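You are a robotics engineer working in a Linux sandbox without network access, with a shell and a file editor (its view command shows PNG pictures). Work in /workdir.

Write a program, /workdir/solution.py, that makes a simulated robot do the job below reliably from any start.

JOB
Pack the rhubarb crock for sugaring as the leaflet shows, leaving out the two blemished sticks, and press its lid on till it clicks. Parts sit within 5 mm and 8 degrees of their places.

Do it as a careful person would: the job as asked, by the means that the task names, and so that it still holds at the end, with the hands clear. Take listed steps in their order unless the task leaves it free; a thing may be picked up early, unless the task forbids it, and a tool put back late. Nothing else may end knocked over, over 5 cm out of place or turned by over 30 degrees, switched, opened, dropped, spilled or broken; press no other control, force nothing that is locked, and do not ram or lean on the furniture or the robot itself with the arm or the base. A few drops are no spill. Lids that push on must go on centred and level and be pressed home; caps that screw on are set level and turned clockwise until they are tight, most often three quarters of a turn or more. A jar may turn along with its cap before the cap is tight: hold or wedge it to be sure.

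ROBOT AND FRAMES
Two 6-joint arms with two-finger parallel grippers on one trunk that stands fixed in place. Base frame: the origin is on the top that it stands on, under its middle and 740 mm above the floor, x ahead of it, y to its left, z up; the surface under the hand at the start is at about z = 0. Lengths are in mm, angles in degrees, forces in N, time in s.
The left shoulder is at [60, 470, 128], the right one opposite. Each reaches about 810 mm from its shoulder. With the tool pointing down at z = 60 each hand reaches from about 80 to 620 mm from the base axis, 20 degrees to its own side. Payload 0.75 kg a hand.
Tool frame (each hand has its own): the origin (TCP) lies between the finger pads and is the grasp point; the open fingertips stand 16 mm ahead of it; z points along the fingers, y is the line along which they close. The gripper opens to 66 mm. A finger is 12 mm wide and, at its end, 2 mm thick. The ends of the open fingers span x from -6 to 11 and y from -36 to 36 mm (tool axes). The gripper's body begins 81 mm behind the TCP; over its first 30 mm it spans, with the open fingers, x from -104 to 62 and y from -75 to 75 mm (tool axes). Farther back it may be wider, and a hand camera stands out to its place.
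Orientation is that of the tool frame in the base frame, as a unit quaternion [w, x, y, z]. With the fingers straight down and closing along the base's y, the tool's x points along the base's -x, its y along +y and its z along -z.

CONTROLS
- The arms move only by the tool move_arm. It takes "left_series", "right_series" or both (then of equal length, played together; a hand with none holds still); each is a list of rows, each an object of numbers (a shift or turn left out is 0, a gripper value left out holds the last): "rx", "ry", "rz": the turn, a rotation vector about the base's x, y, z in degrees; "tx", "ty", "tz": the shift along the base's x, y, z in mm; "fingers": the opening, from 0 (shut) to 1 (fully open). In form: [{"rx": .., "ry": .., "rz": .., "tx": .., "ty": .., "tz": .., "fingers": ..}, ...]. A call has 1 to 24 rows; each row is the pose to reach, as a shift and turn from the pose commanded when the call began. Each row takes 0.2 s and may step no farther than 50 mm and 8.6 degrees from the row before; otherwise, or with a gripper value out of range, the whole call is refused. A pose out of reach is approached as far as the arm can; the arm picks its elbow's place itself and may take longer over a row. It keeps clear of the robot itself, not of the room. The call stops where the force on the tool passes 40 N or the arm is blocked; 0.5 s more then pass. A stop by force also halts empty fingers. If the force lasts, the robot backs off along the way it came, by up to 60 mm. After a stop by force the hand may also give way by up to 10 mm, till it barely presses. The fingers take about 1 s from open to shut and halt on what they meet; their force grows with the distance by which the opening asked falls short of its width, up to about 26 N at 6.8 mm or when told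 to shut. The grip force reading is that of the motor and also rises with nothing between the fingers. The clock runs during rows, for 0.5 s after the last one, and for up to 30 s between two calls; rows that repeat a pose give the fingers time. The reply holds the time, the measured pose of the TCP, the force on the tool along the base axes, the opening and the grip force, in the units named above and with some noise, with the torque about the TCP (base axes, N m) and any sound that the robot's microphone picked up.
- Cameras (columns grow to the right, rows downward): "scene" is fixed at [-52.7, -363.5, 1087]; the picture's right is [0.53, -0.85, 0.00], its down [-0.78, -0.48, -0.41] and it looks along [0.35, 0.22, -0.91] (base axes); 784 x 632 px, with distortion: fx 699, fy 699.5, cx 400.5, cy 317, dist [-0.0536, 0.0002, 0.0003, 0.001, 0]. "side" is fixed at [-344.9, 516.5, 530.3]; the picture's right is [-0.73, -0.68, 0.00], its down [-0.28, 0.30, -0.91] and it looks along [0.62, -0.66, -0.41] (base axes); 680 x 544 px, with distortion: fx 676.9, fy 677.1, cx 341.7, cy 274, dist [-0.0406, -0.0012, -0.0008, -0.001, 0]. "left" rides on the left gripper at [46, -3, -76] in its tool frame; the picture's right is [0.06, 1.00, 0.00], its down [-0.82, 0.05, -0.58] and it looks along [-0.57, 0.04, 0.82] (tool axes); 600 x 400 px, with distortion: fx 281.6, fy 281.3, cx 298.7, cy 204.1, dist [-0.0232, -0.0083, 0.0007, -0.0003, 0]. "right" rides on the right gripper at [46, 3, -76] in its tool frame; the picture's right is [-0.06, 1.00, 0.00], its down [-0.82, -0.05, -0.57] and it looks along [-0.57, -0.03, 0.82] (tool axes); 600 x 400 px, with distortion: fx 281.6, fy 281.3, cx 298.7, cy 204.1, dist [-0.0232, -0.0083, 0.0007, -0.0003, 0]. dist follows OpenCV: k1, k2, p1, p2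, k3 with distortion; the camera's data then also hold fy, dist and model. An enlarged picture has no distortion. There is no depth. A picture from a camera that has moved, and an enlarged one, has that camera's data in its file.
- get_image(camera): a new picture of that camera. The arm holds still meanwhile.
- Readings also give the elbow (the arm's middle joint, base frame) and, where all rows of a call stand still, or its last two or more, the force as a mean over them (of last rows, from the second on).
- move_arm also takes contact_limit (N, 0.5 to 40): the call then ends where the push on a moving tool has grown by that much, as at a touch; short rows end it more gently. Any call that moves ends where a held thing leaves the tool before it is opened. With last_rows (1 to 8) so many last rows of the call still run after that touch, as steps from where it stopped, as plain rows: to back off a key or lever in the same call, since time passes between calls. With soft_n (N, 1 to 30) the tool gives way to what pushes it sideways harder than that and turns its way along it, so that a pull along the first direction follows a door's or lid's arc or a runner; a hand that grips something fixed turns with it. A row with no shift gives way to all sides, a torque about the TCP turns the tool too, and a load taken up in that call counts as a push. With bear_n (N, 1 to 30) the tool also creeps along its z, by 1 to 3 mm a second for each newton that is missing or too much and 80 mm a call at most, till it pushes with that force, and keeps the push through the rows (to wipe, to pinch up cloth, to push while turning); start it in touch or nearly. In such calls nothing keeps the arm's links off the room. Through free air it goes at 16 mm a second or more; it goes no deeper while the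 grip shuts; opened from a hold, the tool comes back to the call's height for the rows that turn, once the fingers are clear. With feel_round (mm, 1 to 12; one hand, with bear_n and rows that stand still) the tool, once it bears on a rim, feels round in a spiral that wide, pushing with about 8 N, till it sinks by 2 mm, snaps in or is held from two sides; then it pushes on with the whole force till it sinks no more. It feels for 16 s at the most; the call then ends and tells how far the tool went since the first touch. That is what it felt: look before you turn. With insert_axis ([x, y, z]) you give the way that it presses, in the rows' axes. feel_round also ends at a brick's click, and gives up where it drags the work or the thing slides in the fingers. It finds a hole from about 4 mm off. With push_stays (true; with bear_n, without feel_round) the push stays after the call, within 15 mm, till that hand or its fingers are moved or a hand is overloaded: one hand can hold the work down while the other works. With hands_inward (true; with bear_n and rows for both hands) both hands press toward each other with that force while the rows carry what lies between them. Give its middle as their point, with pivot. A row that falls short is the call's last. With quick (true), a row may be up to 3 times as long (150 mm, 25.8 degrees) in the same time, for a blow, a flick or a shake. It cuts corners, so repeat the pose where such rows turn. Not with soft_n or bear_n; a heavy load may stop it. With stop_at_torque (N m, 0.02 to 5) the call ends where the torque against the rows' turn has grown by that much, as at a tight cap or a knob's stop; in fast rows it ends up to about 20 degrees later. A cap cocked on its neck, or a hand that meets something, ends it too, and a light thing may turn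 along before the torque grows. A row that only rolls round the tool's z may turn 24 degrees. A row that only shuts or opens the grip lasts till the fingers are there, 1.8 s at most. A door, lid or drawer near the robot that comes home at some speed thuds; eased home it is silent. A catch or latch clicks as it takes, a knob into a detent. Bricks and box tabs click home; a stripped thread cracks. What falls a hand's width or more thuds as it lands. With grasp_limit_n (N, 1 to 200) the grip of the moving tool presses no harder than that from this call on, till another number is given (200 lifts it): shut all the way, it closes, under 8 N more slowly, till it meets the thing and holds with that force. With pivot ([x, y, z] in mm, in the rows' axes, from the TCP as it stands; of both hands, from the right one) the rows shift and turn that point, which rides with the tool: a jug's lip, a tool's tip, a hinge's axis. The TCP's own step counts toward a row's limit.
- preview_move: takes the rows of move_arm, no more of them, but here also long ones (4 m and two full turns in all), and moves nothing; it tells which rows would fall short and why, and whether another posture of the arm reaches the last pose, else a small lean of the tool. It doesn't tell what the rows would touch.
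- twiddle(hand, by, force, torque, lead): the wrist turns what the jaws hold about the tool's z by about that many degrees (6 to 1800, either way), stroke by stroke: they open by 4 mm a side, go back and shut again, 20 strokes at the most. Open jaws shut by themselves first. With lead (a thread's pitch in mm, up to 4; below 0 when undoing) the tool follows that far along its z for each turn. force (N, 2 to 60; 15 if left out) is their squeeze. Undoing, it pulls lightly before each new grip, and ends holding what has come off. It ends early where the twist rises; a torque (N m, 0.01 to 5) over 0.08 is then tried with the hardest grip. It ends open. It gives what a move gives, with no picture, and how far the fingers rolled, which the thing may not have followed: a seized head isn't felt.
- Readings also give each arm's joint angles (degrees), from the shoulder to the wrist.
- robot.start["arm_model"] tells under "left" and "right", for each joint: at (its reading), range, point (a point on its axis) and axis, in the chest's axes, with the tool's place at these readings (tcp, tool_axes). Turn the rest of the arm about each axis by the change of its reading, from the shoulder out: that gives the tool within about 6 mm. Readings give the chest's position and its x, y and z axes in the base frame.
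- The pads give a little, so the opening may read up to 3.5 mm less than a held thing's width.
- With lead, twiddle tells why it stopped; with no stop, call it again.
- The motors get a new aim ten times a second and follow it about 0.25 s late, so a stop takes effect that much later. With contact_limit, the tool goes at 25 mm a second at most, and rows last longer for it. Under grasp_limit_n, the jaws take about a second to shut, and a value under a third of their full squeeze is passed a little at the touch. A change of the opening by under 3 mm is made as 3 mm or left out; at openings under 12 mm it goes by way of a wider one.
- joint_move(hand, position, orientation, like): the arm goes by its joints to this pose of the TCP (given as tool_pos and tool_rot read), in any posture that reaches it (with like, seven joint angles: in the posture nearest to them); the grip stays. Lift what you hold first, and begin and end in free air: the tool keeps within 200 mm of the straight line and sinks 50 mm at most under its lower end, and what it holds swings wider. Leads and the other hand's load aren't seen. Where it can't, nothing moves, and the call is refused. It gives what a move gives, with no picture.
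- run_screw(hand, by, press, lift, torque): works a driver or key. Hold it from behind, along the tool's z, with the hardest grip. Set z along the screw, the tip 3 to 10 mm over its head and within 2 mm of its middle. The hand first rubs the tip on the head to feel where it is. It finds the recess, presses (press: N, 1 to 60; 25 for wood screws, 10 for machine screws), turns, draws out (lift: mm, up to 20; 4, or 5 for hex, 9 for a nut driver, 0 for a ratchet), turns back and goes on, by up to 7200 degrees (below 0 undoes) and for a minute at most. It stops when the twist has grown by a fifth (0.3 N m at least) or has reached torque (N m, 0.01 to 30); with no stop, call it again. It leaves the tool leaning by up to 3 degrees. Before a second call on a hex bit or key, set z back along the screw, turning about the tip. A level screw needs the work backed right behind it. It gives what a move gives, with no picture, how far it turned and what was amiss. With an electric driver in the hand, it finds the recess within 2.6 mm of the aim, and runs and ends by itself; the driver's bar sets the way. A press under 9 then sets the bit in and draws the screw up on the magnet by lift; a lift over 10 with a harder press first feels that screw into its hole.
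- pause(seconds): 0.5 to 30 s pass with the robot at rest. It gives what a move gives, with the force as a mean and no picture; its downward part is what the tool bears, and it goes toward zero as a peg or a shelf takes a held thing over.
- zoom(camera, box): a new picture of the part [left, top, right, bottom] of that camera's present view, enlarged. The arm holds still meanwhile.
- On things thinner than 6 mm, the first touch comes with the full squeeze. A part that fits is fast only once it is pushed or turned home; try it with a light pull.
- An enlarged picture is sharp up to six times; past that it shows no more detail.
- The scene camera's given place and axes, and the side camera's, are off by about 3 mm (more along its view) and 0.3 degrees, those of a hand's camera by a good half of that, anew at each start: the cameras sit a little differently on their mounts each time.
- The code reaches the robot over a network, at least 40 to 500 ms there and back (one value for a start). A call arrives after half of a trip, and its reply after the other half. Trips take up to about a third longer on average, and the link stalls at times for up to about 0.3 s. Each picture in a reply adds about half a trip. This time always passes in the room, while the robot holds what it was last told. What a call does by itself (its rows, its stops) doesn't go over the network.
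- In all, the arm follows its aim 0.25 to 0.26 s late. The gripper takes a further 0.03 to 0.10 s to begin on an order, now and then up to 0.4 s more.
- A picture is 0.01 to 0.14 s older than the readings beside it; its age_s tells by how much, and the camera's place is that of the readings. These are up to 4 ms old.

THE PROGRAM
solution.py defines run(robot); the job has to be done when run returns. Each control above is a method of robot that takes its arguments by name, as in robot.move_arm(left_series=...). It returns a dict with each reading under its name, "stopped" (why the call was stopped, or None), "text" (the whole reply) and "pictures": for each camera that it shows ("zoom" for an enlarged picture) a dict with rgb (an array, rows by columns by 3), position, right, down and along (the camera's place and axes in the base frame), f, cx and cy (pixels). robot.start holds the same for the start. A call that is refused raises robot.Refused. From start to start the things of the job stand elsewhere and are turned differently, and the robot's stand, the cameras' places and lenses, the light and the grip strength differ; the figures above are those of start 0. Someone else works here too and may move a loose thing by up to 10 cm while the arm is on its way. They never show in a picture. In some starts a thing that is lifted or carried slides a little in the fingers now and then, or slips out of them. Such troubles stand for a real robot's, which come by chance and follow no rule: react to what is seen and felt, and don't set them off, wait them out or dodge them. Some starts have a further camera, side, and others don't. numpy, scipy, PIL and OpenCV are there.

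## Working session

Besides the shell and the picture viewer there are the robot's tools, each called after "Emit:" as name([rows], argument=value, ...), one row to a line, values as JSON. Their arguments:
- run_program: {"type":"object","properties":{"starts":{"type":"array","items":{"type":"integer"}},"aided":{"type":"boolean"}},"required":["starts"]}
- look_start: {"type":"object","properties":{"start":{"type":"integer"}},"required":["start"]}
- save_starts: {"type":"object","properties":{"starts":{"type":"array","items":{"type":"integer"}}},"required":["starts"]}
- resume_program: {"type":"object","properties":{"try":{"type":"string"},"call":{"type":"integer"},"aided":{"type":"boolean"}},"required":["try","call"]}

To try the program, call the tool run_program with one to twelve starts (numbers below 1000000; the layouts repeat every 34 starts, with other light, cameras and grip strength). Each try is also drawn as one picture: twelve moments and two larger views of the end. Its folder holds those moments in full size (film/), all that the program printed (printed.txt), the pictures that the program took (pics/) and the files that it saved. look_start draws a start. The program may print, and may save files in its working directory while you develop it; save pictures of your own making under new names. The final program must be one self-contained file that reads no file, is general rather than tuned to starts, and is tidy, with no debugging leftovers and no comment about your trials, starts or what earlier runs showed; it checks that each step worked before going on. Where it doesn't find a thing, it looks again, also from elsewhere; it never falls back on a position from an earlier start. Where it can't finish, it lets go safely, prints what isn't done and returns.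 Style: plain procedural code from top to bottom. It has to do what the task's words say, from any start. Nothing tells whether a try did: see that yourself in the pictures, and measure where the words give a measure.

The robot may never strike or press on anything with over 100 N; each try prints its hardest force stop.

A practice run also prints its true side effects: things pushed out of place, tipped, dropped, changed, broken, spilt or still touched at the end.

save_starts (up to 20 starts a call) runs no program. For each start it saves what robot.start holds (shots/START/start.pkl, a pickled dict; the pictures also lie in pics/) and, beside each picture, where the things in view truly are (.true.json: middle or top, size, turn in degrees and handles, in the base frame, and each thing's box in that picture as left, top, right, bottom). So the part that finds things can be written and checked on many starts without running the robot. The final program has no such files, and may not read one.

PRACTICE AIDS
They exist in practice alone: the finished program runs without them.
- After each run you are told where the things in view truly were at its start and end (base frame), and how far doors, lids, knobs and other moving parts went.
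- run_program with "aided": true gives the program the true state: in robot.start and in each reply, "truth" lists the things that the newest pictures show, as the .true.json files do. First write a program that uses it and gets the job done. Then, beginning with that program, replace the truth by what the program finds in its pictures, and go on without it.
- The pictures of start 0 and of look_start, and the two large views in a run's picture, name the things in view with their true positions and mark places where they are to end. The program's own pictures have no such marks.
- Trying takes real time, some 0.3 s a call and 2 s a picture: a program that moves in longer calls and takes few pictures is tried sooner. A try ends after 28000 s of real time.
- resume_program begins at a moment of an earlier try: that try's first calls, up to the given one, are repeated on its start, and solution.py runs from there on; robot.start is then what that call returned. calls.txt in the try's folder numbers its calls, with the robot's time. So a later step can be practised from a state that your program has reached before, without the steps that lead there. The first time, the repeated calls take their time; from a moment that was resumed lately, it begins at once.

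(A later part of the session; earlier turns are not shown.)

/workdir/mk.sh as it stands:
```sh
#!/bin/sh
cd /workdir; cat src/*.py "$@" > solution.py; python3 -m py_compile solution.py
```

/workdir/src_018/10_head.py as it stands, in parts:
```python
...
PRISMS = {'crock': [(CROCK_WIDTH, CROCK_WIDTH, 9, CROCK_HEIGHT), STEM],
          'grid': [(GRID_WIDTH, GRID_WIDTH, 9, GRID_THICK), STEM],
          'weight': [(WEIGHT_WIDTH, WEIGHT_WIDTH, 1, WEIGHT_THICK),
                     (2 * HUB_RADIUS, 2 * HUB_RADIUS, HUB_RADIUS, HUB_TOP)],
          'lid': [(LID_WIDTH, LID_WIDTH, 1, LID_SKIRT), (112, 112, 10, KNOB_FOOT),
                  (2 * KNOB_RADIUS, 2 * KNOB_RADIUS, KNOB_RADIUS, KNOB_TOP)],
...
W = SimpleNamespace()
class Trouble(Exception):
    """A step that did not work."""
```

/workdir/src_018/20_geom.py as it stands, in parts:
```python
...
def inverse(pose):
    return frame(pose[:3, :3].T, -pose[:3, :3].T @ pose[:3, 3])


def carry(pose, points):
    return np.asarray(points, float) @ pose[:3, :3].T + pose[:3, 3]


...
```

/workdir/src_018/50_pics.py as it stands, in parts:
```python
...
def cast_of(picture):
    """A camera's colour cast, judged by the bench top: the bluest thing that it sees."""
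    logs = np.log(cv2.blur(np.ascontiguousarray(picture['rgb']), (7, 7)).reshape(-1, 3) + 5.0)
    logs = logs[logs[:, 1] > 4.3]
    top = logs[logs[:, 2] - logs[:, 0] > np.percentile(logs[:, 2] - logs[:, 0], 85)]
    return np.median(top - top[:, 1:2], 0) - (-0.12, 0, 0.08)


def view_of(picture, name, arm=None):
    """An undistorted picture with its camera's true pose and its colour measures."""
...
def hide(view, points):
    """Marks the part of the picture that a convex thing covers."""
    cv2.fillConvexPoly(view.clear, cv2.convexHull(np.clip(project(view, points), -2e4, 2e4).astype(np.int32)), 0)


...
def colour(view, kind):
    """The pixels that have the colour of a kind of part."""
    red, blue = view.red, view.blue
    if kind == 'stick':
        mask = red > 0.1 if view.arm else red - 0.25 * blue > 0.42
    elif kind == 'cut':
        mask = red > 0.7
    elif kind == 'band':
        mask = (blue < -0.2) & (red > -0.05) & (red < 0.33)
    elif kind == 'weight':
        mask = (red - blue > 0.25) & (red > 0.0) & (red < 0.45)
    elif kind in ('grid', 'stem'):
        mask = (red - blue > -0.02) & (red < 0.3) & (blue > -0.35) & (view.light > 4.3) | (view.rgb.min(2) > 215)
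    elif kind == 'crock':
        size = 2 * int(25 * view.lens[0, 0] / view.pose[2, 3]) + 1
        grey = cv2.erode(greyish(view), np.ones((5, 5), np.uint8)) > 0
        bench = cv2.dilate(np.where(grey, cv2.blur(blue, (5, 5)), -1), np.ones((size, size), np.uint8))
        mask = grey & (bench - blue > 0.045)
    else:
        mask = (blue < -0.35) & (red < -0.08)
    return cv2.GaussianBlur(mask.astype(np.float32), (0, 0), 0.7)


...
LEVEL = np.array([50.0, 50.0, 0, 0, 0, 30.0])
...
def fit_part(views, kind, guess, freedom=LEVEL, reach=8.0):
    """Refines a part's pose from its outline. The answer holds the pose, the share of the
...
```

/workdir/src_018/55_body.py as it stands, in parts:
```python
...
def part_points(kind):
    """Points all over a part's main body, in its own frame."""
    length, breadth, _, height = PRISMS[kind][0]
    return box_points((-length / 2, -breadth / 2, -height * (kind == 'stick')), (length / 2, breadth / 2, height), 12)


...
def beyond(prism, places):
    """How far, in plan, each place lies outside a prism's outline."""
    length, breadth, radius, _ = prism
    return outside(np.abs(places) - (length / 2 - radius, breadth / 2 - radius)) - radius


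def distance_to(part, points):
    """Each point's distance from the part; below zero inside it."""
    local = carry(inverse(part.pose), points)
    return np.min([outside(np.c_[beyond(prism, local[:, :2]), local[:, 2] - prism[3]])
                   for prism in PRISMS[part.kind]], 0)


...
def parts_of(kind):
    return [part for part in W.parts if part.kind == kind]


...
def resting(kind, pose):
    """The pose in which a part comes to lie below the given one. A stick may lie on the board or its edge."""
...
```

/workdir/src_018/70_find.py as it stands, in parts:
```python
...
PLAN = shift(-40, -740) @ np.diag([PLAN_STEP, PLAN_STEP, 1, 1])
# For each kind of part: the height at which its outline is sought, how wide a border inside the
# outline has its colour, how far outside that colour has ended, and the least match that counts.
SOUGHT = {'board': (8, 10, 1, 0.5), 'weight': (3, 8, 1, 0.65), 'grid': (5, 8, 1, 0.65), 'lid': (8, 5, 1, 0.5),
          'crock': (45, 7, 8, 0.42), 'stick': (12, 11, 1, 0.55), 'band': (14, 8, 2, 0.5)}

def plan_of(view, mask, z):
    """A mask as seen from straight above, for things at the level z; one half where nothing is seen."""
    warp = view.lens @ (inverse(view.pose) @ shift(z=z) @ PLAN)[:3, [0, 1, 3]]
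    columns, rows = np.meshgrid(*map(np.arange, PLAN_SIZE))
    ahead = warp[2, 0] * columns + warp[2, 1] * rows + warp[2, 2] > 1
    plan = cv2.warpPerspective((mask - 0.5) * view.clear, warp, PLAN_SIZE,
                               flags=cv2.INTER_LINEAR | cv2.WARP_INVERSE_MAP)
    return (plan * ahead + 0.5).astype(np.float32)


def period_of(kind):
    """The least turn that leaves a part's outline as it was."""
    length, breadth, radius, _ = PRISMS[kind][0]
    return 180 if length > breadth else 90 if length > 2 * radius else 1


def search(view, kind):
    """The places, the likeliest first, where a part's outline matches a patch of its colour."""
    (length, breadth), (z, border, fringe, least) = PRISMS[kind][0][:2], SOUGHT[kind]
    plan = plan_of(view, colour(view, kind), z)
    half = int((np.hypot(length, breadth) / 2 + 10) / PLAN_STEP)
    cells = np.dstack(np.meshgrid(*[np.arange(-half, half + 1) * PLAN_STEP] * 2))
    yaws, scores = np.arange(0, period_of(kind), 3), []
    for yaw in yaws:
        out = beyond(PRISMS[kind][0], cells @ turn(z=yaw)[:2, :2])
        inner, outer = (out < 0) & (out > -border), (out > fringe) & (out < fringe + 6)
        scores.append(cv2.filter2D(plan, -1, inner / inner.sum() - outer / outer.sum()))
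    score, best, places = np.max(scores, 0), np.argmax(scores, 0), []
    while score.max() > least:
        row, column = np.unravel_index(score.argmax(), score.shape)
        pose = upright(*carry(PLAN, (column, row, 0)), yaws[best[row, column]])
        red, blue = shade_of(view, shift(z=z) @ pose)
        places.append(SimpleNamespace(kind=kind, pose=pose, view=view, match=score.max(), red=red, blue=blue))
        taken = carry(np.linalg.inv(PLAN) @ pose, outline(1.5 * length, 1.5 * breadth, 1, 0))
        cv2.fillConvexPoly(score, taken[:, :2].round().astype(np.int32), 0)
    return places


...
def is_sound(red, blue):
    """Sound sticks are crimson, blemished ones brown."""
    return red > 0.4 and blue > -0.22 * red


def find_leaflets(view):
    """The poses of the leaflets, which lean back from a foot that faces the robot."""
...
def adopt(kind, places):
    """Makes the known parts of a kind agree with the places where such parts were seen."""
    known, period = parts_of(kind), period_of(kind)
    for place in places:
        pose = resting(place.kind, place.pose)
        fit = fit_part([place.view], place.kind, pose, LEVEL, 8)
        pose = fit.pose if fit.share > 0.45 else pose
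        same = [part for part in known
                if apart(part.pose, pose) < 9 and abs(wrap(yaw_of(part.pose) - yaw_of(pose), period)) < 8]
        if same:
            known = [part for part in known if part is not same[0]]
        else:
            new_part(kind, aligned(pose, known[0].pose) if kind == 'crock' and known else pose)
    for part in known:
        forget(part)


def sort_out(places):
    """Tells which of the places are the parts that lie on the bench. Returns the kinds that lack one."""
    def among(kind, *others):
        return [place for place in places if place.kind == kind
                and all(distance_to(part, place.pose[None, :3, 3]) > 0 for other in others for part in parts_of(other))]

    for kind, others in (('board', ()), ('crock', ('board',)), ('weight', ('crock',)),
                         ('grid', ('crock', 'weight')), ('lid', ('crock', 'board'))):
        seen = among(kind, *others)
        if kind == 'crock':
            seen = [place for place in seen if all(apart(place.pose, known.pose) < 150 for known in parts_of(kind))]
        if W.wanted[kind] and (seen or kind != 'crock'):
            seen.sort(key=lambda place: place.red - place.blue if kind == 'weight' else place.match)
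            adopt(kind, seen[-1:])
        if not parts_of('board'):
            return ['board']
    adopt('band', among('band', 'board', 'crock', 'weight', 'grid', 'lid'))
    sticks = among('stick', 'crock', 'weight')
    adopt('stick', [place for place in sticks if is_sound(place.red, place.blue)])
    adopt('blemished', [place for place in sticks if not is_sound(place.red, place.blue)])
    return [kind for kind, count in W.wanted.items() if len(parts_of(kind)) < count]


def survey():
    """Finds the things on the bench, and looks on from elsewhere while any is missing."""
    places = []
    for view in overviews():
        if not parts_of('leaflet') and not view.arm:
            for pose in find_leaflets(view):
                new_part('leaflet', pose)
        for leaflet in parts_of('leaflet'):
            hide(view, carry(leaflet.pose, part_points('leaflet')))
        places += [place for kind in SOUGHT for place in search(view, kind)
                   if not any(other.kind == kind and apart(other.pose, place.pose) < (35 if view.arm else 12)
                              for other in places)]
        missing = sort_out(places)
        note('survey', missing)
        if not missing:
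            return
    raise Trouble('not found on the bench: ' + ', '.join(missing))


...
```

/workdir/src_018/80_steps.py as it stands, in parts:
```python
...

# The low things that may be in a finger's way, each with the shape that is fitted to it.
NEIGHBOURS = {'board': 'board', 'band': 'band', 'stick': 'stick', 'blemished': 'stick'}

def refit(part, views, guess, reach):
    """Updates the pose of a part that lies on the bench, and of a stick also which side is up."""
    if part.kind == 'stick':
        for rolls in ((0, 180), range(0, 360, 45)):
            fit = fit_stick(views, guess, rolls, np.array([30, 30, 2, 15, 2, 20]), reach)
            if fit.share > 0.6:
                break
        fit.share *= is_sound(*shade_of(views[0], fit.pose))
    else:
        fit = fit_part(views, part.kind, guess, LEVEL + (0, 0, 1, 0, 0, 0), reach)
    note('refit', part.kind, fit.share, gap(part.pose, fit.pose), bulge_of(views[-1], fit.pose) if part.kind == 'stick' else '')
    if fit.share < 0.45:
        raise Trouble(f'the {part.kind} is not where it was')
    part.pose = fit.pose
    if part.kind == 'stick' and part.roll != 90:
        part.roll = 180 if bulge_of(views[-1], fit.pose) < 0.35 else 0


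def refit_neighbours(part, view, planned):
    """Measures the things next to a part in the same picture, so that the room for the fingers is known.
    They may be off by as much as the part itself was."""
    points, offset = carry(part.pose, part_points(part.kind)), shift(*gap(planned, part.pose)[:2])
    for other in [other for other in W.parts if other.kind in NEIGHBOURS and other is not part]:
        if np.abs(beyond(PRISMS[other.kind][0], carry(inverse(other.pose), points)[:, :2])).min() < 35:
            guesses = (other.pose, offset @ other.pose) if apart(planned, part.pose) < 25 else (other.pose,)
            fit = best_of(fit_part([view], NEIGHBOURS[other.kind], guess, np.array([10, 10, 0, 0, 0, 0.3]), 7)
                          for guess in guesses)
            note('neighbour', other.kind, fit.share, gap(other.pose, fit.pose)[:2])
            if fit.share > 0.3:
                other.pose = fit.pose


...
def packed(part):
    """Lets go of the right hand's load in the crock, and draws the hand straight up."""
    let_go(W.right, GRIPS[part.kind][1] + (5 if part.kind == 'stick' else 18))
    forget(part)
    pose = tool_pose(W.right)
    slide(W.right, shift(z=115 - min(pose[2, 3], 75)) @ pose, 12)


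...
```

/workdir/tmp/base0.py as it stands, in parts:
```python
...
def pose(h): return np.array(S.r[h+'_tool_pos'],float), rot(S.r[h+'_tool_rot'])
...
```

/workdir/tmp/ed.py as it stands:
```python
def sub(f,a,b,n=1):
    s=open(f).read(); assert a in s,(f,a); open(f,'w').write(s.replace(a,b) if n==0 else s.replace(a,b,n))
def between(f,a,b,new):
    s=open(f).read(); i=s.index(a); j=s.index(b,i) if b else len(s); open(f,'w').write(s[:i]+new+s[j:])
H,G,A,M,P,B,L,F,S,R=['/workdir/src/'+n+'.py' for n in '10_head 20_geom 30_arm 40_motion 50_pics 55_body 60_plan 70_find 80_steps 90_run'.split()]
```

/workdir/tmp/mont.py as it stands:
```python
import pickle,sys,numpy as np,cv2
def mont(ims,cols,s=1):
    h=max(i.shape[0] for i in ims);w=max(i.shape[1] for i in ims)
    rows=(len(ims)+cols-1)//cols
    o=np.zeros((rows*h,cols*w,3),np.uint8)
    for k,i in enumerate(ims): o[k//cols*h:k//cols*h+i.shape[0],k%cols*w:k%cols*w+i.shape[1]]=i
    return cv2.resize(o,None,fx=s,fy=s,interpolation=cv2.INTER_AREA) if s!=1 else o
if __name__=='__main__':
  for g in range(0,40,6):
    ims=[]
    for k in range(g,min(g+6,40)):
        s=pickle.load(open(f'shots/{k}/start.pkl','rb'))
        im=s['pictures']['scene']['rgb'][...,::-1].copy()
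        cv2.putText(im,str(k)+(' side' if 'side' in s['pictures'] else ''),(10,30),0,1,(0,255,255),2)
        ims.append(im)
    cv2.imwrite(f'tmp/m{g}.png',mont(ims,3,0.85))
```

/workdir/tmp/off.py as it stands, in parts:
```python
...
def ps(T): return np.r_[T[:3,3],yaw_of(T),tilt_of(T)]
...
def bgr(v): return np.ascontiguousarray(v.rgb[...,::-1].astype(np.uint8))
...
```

View /workdir/tmp/v.png

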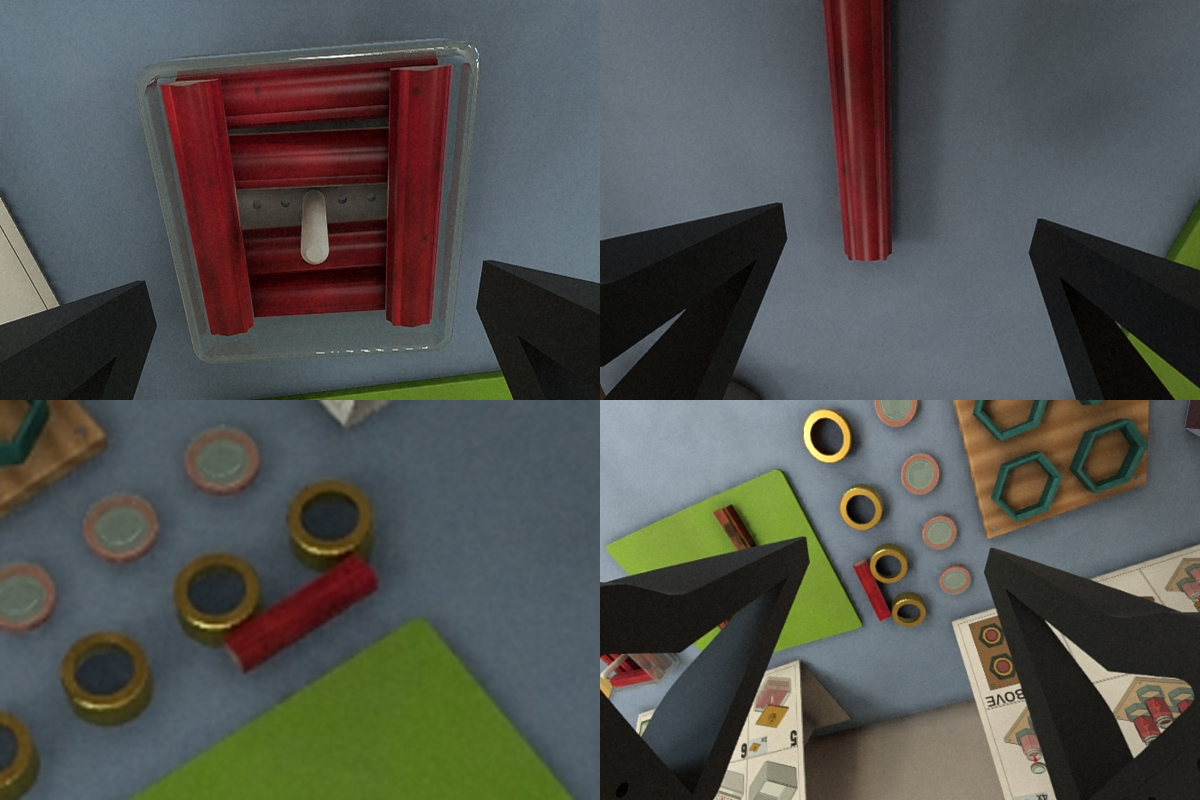

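```bash
cd /workdir/tmp && cat > rp.py <<'E'
from off import *
import json,os
def pic(d,n):
    f=glob.glob(f'{d}/pics/{n:03d}_*.json')[0] if isinstance(n,int) else f'{d}/pics/{n}.json'
    return dict(json.load(open(f)),rgb=cv2.imread(f[:-5]+'.png')[...,::-1])
def casts(d):
    W.casts={n:cast_of(pic(d,'000_'+n)) for n in ('left','right','scene')}
E
python3 - <<'E'
from rp import *
d='/workdir/runs/019_start1052'; casts(d); print(W.casts)
W.parts=[]
for n in (7,463):
    v=view_of(pic(d,n),'scene')
    SOUGHT['stick']=(12,11,1,0.3)
    for p in search(v,'stick'): print(n,ps(p.pose)[[0,1,3]],round(p.match,2),round(p.red,2),round(p.blue,2),is_sound(p.red,p.blue))
    print([ps(l) for l in find_leaflets(v)])
    for l in find_leaflets(v): hide(v,carry(l,part_points('leaflet')))
    m=colour(v,'stick')
cv2.imwrite('v.png',np.hstack([bgr(v)*(0.5+0.5*v.clear[...,None]),np.dstack([m*255]*3)]))
E
```

```text
{'left': array([ 0.02,  0.  , -0.01]), 'right': array([-0.01,  0.  , -0.  ]), 'scene': array([-0.03,  0.  ,  0.01])}
7 [ 188. -188.   12.] 0.89 1.12 0.06 True
7 [230. -72.  54.] 0.89 1.29 0.12 True
7 [104. 194.  96.] 0.88 1.36 0.13 True
7 [308. 148. 174.] 0.84 0.45 -0.51 False
7 [430.  34. 174.] 0.81 0.61 -0.41 False
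7 [304.  96.   3.] 0.74 1.25 0.09 True
7 [472. 152. 177.] 0.72 1.32 0.09 True
7 [438. 196. 174.] 0.67 1.29 0.04 True
7 [324. 226. 147.] 0.64 1.19 0.05 True
7 [444. 264. 177.] 0.53 1.45 0.09 True
7 [ 434. -388.   27.] 0.51 0.25 -0.75 False
7 [ 450. -346.  117.] 0.51 0.25 -0.78 False
7 [ 410. -330.   30.] 0.5 0.25 -0.76 False
7 [ 396. -376.  114.] 0.45 0.25 -0.74 False
7 [602.  68.  81.] 0.39 0.27 -0.84 False
7 [ 414. -348.   60.] 0.36 0.25 -0.77 False
7 [580.  34.  51.] 0.34 0.29 -0.45 False
7 [456. 172.  45.] 0.32 1.11 -0.2 True
7 [484. 280.  36.] 0.31 0.74 -0.12 True
7 [322. 550.  87.] 0.31 0.31 -0.49 False
7 [ 424. -374.    6.] 0.31 0.25 -0.74 False
7 [240. 580. 102.] 0.31 0.3 -0.47 False
7 [356. 454. 174.] 0.31 0.31 -0.46 False
[array([ 545.36, -121.8 ,   -5.  ,    1.33,   30.  ])]
463 [104. 194.  96.] 0.88 1.35 0.13 True
463 [310. 142. 174.] 0.85 0.44 -0.51 False
463 [432.  30. 177.] 0.83 0.61 -0.42 False
463 [ 358. -164.   81.] 0.59 1.24 0.05 True
463 [ 440. -176.   84.] 0.57 1.26 0.07 True
463 [444. 264. 177.] 0.54 1.45 0.08 True
463 [ 450. -346.  117.] 0.51 0.25 -0.78 False
463 [ 434. -388.   27.] 0.51 0.25 -0.75 False
463 [ 410. -330.   27.] 0.49 0.24 -0.76 False
463 [ 400. -212.  174.] 0.48 1.28 0.1 True
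463 [ 406. -132.  171.] 0.45 1.22 0.04 True
463 [ 394. -368.  111.] 0.42 0.25 -0.74 False
463 [602.  70.  81.] 0.39 0.25 -0.83 False
463 [ 414. -348.   57.] 0.37 0.25 -0.77 False
463 [580.  36.  51.] 0.35 0.28 -0.43 False
463 [484. 280.  36.] 0.33 0.75 -0.1 True
463 [ 420. -152.  135.] 0.33 1.28 0.06 True
463 [354. 456. 177.] 0.33 0.3 -0.46 False
463 [ 390. -150.   21.] 0.32 1.24 0.1 True
463 [ 402. -192.  174.] 0.32 1.26 0.09 True
463 [322. 550.  87.] 0.31 0.31 -0.5 False
463 [ 428. -372.    0.] 0.3 0.25 -0.75 False
[array([ 545.24, -121.81,   -5.  ,    1.27,   30.  ])][ WARN:0@2.270] global loadsave.cpp:1063 imwrite_ Unsupported depth image for selected encoder is fallbacked to CV_8U.
```

View /workdir/tmp/v.png

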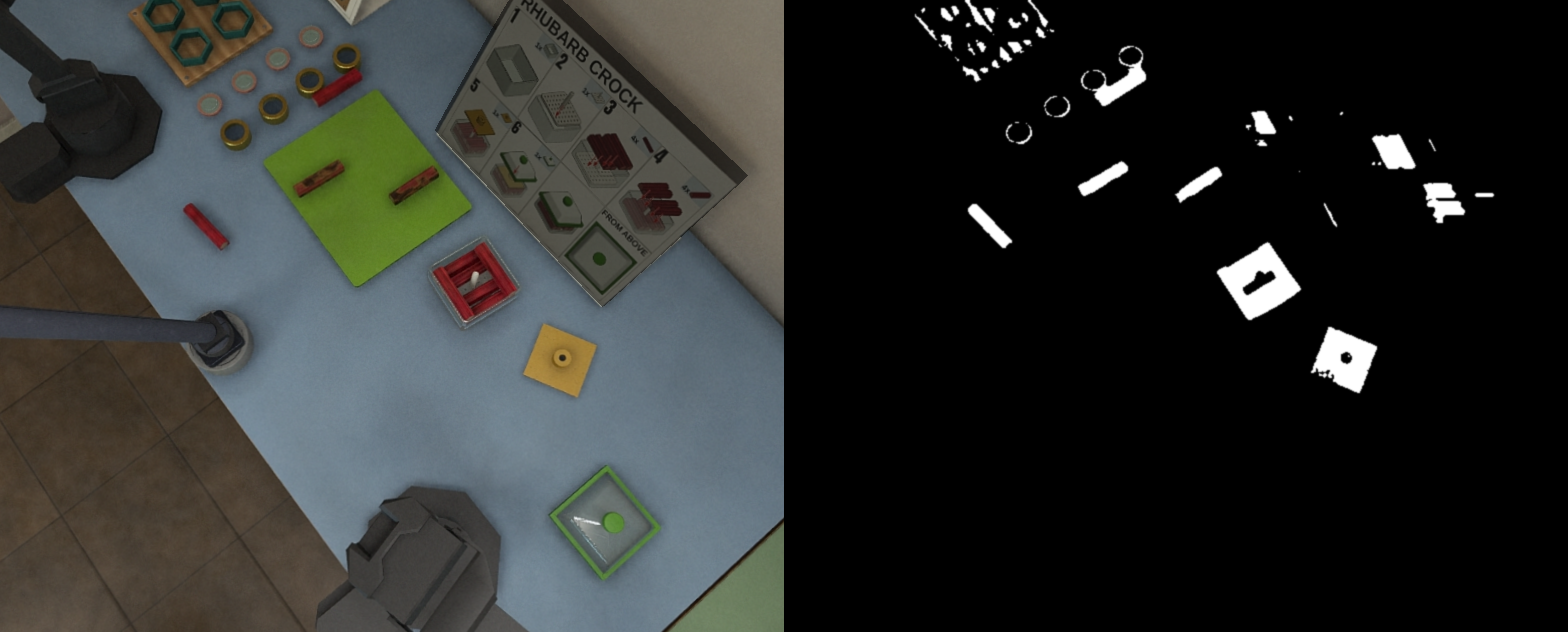

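```bash
cd /workdir/tmp && ls ../shots/5 ../shots/5/pics; python3 - <<'E'
import json,glob
for k in (5,):
    T=json.load(open(f'/workdir/shots/{k}/pics/000_scene.true.json'))
    print(type(T), len(T)); print(str(T)[:700])
ds=sorted(glob.glob('/workdir/runs/*')); print(len(ds), ds[0], sum(len(glob.glob(d+'/pics/0[01]*_scene.png'))>1 for d in ds))
E
nproc
```

```text
../shots/5:
pics
start.pkl

../shots/5/pics:
000_left.json
000_left.png
000_left.true.json
000_right.json
000_right.png
000_right.true.json
000_scene.json
000_scene.png
000_scene.true.json
000_side.json
000_side.png
000_side.true.json
<class 'dict'> 2
{'time_s': 0.0, 'things': [{'name': 'glass crock', 'centre': [349.0, -148.0, 28.0], 'size': [113.0, 113.0, 56.0], 'yaw': -90.0, 'tilt': 0, 'foot_top_z': [0.0, 56.0], 'box': [355, 243, 438, 329]}, {'name': 'drain grid', 'centre': [209.0, -242.0, 35.0], 'size': [99.0, 99.0, 70.0], 'yaw': 63.0, 'tilt': 0, 'foot_top_z': [0.0, 70.0], 'box': [450, 308, 507, 362]}, {'name': 'sound rhubarb stick', 'centre': [165.0, 201.0, 9.0], 'size': [97.0, 21.0, 18.0], 'yaw': 106.0, 'tilt': 0, 'foot_top_z': [0.0, 18.0], 'box': [231, 441, 284, 490]}, {'name': 'sound rhubarb stick', 'centre': [222.0, 41.0, 14.0], 'size': [97.0, 21.0, 18.0], 'yaw': -164.0, 'tilt': 6, 'foot_top_z': [0.0, 28.0], 'box': [308, 369, 353,
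89 /workdir/runs/003_start2 84
2
```

```bash
cd /workdir/tmp && cat > marg.py <<'E'
from rp import *
import re
NAME={'glass crock':'crock','drain grid':'grid','crock weight':'weight','crock lid':'lid','rhubarb board':'board','sound rhubarb stick':'stick','blemished rhubarb stick':'blemished'}
def truths(k):
    out={}
    for f in glob.glob(f'/workdir/shots/{k%34}/pics/*.true.json'):
        for t in json.load(open(f))['things']:
            if t['name'] in NAME: out[(NAME[t['name']],tuple(t['centre']))]=t
    return [(k[0],np.array(k[1])) for k in out]
def firsts():
    for d in sorted(glob.glob('/workdir/runs/*')):
        fs=sorted(glob.glob(d+'/pics/0[01]*_scene.png'))
        if len(fs)>1: yield d,int(re.search(r'start(\d+)',d).group(1)),os.path.basename(fs[1])[:-4]
def prep(d,n):
    casts(d); W.parts=[]; v=view_of(pic(d,n),'scene')
    for l in find_leaflets(v): hide(v,carry(l,part_points('leaflet')))
    return v
if __name__=='__main__':
    kinds=sys.argv[1:] or ['board','crock','grid','weight','lid','stick']
    least={k:SOUGHT[k][3] for k in kinds}
    for k in kinds: SOUGHT[k]=SOUGHT[k][:3]+(0.28,)
    good={k:[] for k in kinds}; bad={k:[] for k in kinds}
    for d,s,n in firsts():
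        if d.split('/')[-1]<'010': continue
        v=prep(d,n); T=truths(s)
        for k in kinds:
            P=search(v,k); used=set()
            for kk,c in T:
                if kk==k or (k=='stick' and kk=='blemished' and 'blemished' not in SOUGHT):
                    m=[p for p in P if np.linalg.norm(p.pose[:2,3]-c[:2])<25]
                    if kk==k: good[k].append((round(float(m[0].match),2) if m else 0,s))
                    used|={id(p) for p in m[:1]}
            bad[k]+=[(round(float(p.match),2),s,tuple(int(x) for x in p.pose[:2,3])) for p in P if id(p) not in used and (k!='stick' or is_sound(p.red,p.blue))
                     and not any(kk in('weight','crock') and k!=kk and np.linalg.norm(p.pose[:2,3]-c[:2])<65 for kk,c in T)]
    for k in kinds:
        print(k,least[k],len(good[k]),'true',sorted(good[k])[:9],'\n   false',sorted(bad[k])[::-1][:6])
E
time python3 marg.py
```

```text
board 0.5 80 true [(0.63, 245), (0.66, 318), (0.67, 282), (0.68, 247), (0.69, 111), (0.69, 1048), (0.7, 222), (0.7, 248), (0.71, 112)] 
   false [(0.78, 197, (348, 2)), (0.34, 1031, (678, 136)), (0.33, 246, (678, -150)), (0.32, 1052, (678, -210)), (0.32, 233, (678, -206)), (0.31, 271, (678, -70))]
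crock 0.42 81 true [(0.64, 139), (0.73, 164), (0.73, 1031), (0.75, 1050), (0.78, 105), (0.78, 147), (0.79, 113), (0.79, 181), (0.81, 141)] 
   false [(0.49, 1031, (-40, -188)), (0.45, 200, (678, -740)), (0.42, 219, (212, -382)), (0.41, 1052, (286, -572)), (0.41, 305, (426, -574)), (0.41, 224, (280, -506))]
grid 0.65 81 true [(0.77, 147), (0.77, 1050), (0.78, 202), (0.78, 318), (0.79, 223), (0.8, 111), (0.8, 159), (0.8, 1048), (0.81, 164)] 
   false [(0.55, 243, (26, -592)), (0.54, 187, (-40, -552)), (0.54, 2, (62, -624)), (0.53, 1037, (38, -632)), (0.53, 305, (128, -622)), (0.53, 258, (36, -566))]
weight 0.65 81 true [(0.8, 105), (0.8, 111), (0.8, 318), (0.81, 245), (0.81, 1021), (0.81, 1031), (0.81, 1050), (0.82, 170), (0.82, 197)] 
   false [(0.49, 1037, (594, 502)), (0.47, 182, (368, 518)), (0.47, 155, (272, 586)), (0.47, 141, (274, 542)), (0.46, 1050, (378, 538)), (0.46, 318, (372, 534))]
lid 0.5 81 true [(0.51, 107), (0.55, 318), (0.56, 220), (0.56, 1050), (0.6, 104), (0.6, 155), (0.61, 170), (0.61, 197), (0.61, 198)] 
   false [(0.5, 244, (364, 232)), (0.5, 110, (406, 56)), (0.48, 1037, (266, 24)), (0.48, 246, (414, 72)), (0.48, 226, (372, 82)), (0.48, 200, (446, -60))]
stick 0.55 648 true [(0, 245), (0.53, 226), (0.53, 1052), (0.55, 236), (0.56, 202), (0.64, 1052), (0.67, 1052), (0.68, 102), (0.69, 202)] 
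   false [(0.81, 245, (380, 260)), (0.48, 226, (252, 662)), (0.45, 226, (370, 664)), (0.35, 226, (356, 672)), (0.32, 1052, (456, 172)), (0.31, 1052, (484, 280))]
real	4m15.583s
user	4m2.404s
sys	0m13.578s
```

```bash
cd /workdir/tmp && cat > marg2.py <<'E'
from marg import *
_colour=colour
import off,rp
def evalu(k,variants,layouts=None):
    res={i:([],[]) for i in range(len(variants))}
    for d,s,n in firsts():
        if d.split('/')[-1]<'012' or (layouts and s%34 not in layouts): continue
        v=prep(d,n); T=truths(s)
        B=[p for p in search(v,'board')][:1]
        for i,(par,fn) in enumerate(variants):
            SOUGHT[k]=par+(0.25,)
            off.colour=(lambda view,kind:cv2.GaussianBlur(fn(view).astype(np.float32),(0,0),0.7)) if fn else _colour
            P=search(v,k); off.colour=_colour; used=set()
            for kk,c in T:
                if kk==k:
                    m=[p for p in P if np.linalg.norm(p.pose[:2,3]-c[:2])<25]
                    res[i][0].append((round(float(m[0].match),2) if m else 0,s)); used|={id(p) for p in m[:1]}
            res[i][1].extend((round(float(p.match),2),s,tuple(int(x) for x in p.pose[:2,3])) for p in P if id(p) not in used and (k!='stick' or is_sound(p.red,p.blue))
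               and (k!='lid' or distance_to(B[0],p.pose[None,:3,3])>0))
    for i,(g,b) in res.items(): print(variants[i][0],len(g),'med',np.median([x[0] for x in g]),'true',sorted(g)[:7],'\n   false',sorted(b)[::-1][:6])
if sys.argv[1]=='stick':
    evalu('stick',[((12,11,1),lambda v:v.red>0.7),((12,11,3),lambda v:v.red>0.7),((12,11,3),lambda v:v.red>0.55)],(32,4,28,19,22,2,7,15,21))
else:
    evalu('lid',[((8,5,1),None),((8,5,4),None),((10,4,5),None)])
E
(python3 marg2.py stick > s.txt 2>&1 & python3 marg2.py lid > l.txt 2>&1; wait); cat s.txt l.txt
```

```text
(12, 11, 1) 168 med 0.84 true [(0, 245), (0.47, 226), (0.69, 1052), (0.7, 202), (0.73, 155), (0.73, 202), (0.74, 202)] 
   false [(0.86, 245, (380, 260)), (0.29, 1052, (456, 172)), (0.27, 1052, (484, 176)), (0.27, 143, (472, 118)), (0.26, 1052, (424, 172)), (0.26, 1024, (208, 276))]
(12, 11, 3) 168 med 0.86 true [(0, 245), (0.48, 226), (0.7, 202), (0.74, 155), (0.74, 1048), (0.75, 1024), (0.75, 1039)] 
   false [(0.89, 245, (380, 260)), (0.32, 1052, (456, 172)), (0.31, 1052, (484, 176)), (0.3, 236, (472, 170)), (0.29, 1052, (426, 172)), (0.29, 1024, (208, 276))]
(12, 11, 3) 168 med 0.9 true [(0, 245), (0.52, 226), (0.8, 1039), (0.81, 202), (0.81, 202), (0.81, 1024), (0.82, 174)] 
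   false [(0.93, 245, (380, 260)), (0.36, 226, (368, 662)), (0.33, 1052, (454, 170)), (0.32, 1052, (486, 176)), (0.32, 143, (468, 112)), (0.31, 1052, (424, 172))]
(8, 5, 1) 68 med 0.755 true [(0.55, 318), (0.56, 220), (0.56, 1050), (0.6, 155), (0.61, 170), (0.61, 197), (0.61, 198)] 
   false [(0.29, 235, (-40, -740)), (0.26, 219, (-40, 540)), (0.26, 193, (134, -740)), (0.25, 233, (24, 698)), (0.25, 193, (-40, -566)), (0.25, 141, (678, 254))]
(8, 5, 4) 68 med 0.845 true [(0.58, 220), (0.64, 318), (0.66, 1050), (0.68, 155), (0.68, 170), (0.69, 197), (0.7, 229)] 
   false [(0.36, 235, (-40, -740)), (0.26, 1052, (636, -740)), (0.26, 1052, (598, -274)), (0.26, 248, (524, -232)), (0.26, 244, (528, -220)), (0.26, 236, (588, -276))]
(10, 4, 5) 68 med 0.84 true [(0.56, 220), (0.65, 318), (0.67, 170), (0.67, 229), (0.68, 155), (0.68, 159), (0.68, 1050)] 
   false [(0.4, 235, (-40, -740)), (0.29, 1052, (434, 230)), (0.27, 230, (350, -132)), (0.26, 1052, (634, -740)), (0.26, 1052, (598, -272)), (0.26, 1050, (-40, -740))]
```

```bash
cd /workdir && python3 - <<'E'
exec(open('/workdir/tmp/ed.py').read())
sub(P,"""    elif kind == 'cut':
        mask = red > 0.7
""","""    elif kind in ('sound', 'cut'):
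        mask = red > (0.55 if kind == 'sound' else 0.7)
""")
between(F,"# For each kind of part: the height at which","\n\ndef plan_of","""# For each kind of part: its colour, the height at which its outline is sought, how wide a border inside
# the outline has the colour, how far outside the colour has ended, and the least match that counts.
SOUGHT = {'board': ('board', 8, 10, 1, 0.5), 'weight': ('weight', 3, 8, 1, 0.62), 'grid': ('grid', 5, 8, 1, 0.65),
          'lid': ('lid', 8, 5, 4, 0.45), 'crock': ('crock', 45, 7, 8, 0.45), 'band': ('band', 14, 8, 2, 0.5),
          'stick': ('sound', 12, 11, 3, 0.5), 'blemished': ('stick', 12, 11, 1, 0.55)}
""")
sub(F,"""    (length, breadth), (z, border, fringe, least) = PRISMS[kind][0][:2], SOUGHT[kind]
    plan = plan_of(view, colour(view, kind), z)
""","""    (length, breadth), (hue, z, border, fringe, least) = PRISMS[kind][0][:2], SOUGHT[kind]
    plan = plan_of(view, colour(view, hue), z)
""")
sub(F,"""    known, period = parts_of(kind), period_of(kind)
    for place in places:
        pose = resting(place.kind, place.pose)
        fit = fit_part([place.view], place.kind, pose, LEVEL, 8)
""","""    known, period, shape = parts_of(kind), period_of(kind), shape_of(kind)
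    for place in places:
        pose = resting(shape, place.pose)
        fit = fit_part([place.view], shape, pose, LEVEL, 8)
""")
sub(F,"def period_of(kind):",'''def shape_of(kind):
    return 'stick' if kind == 'blemished' else kind


def period_of(kind):''')
between(F,"    sticks = among('stick', 'crock', 'weight')","    return [kind for kind, count","""    for kind in ('stick', 'blemished'):
        adopt(kind, [place for place in among(kind, 'crock', 'weight')
                     if is_sound(place.red, place.blue) == (kind == 'stick')])
""")
sub(F,'''"""Finds the things on the bench, and looks on from elsewhere while any is missing."""''',
'''"""Finds the things on the bench, and looks on from elsewhere while any is missing. Sticks that
    stay hidden are sought again when the others have been packed."""''')
sub(F,"(35 if view.arm else 12)","(60 if view.arm else 12)")
sub(F,"""    raise Trouble('not found on the bench: ' + ', '.join(missing))""","""    if missing != ['stick'] or not parts_of('stick'):
        raise Trouble('not found on the bench: ' + ', '.join(missing))""")
between(S,"# The low things that may be","def refit(","")
sub(S,"""    for other in [other for other in W.parts if other.kind in NEIGHBOURS and other is not part]:
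        if np.abs(""","""    for other in [other for other in W.parts if other.kind in ('board', 'band', 'stick', 'blemished')]:
        if other is not part and np.abs(""")
sub(S,"NEIGHBOURS[other.kind]","shape_of(other.kind)")
E
sed -n '/^def refit_neighbours/,/^def holds/p' src/80_steps.py; cd tmp; python3 - <<'E'
from marg import *
ims=[]
for d,s,n in firsts():
    if s in (226,220):
        v=prep(d,n); ims.append(bgr(v)); print(s,[(ps(p.pose)[[0,1,3]],round(float(p.match),2)) for p in search(v,'stick')])
cv2.imwrite('v.png',np.hstack(ims))
E
```

```text
def refit_neighbours(part, view, planned):
    """Measures the things next to a part in the same picture, so that the room for the fingers is known.
    They may be off by as much as the part itself was."""
    points, offset = carry(part.pose, part_points(part.kind)), shift(*gap(planned, part.pose)[:2])
    for other in [other for other in W.parts if other.kind in ('board', 'band', 'stick', 'blemished')]:
        if other is not part and np.abs(beyond(PRISMS[other.kind][0], carry(inverse(other.pose), points)[:, :2])).min() < 35:
            guesses = (other.pose, offset @ other.pose) if apart(planned, part.pose) < 25 else (other.pose,)
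            fit = best_of(fit_part([view], shape_of(other.kind), guess, np.array([10, 10, 0, 0, 0, 0.3]), 7)
                          for guess in guesses)
            note('neighbour', other.kind, fit.share, gap(other.pose, fit.pose)[:2])
            if fit.share > 0.3:
                other.pose = fit.pose


def holds(arm, part):
220 [(array([410., 234., 168.]), 0.9), (array([248., 228.,  27.]), 0.88), (array([ 222., -130.,   30.]), 0.83), (array([284.,  52.,  33.]), 0.82), (array([ 244., -396.,  174.]), 0.82), (array([320., -36.,   6.]), 0.8), (array([  80., -124.,  141.]), 0.79), (array([396., 132.,  72.]), 0.79)]
226 [(array([ 414., -142.,  159.]), 0.93), (array([ 188., -176.,  162.]), 0.93), (array([362.,  94., 111.]), 0.93), (array([496., 148., 102.]), 0.92), (array([228., -88.,  99.]), 0.92), (array([374.,   2., 177.]), 0.91), (array([284., 136.,  57.]), 0.86), (array([ 162., -268.,   48.]), 0.52)]
```

View /workdir/tmp/v.png

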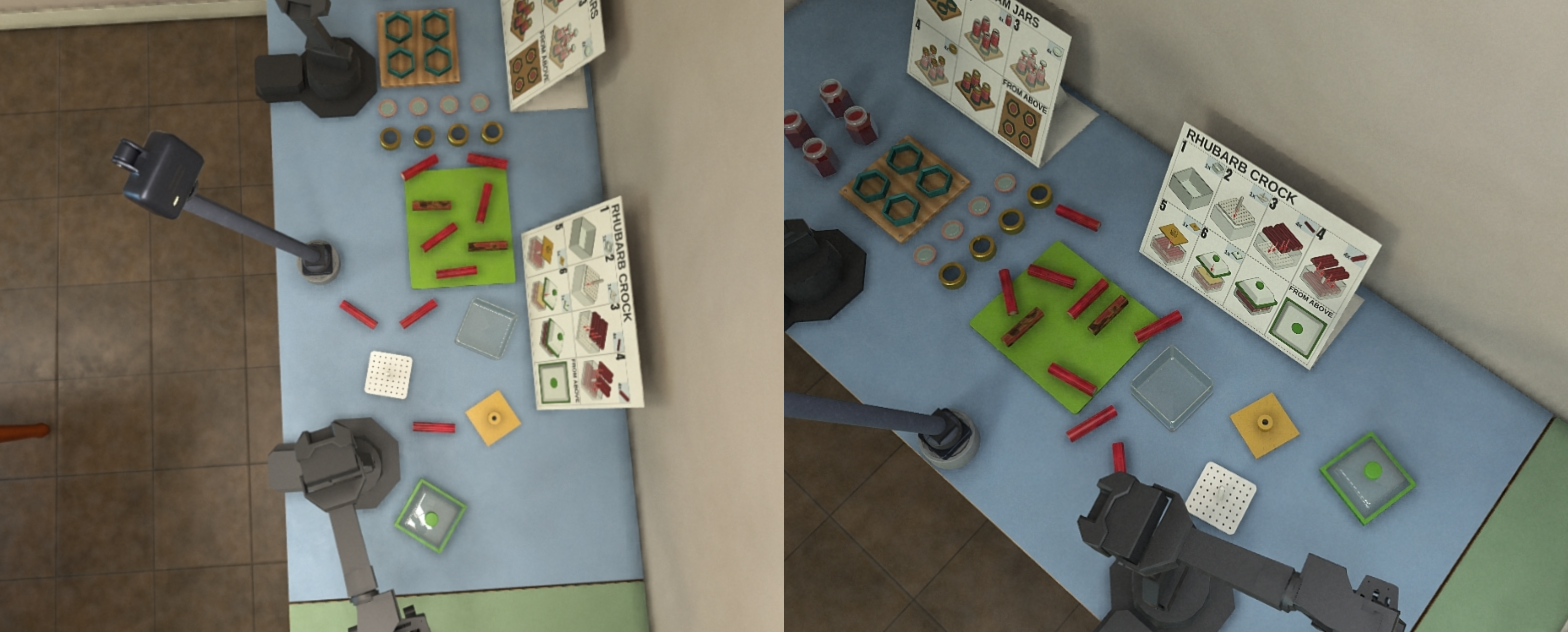

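```bash
cd /workdir && python3 - <<'E'
exec(open('/workdir/tmp/ed.py').read())
sub(F,"('sound', 12, 11, 3, 0.5)","('sound', 12, 11, 3, 0.6)")
sub(S,"""        if other is not part and np.abs(beyond(PRISMS[other.kind][0], carry(inverse(other.pose), points)[:, :2])).min() < 35:
""","""        outside_by = beyond(PRISMS[other.kind][0], carry(inverse(other.pose), points)[:, :2])
        if other is not part and np.abs(outside_by).min() < 35:
""")
E
python3 tmp/strip.py; ./mk.sh tmp/dev.py
```

```text
1721 lines
```

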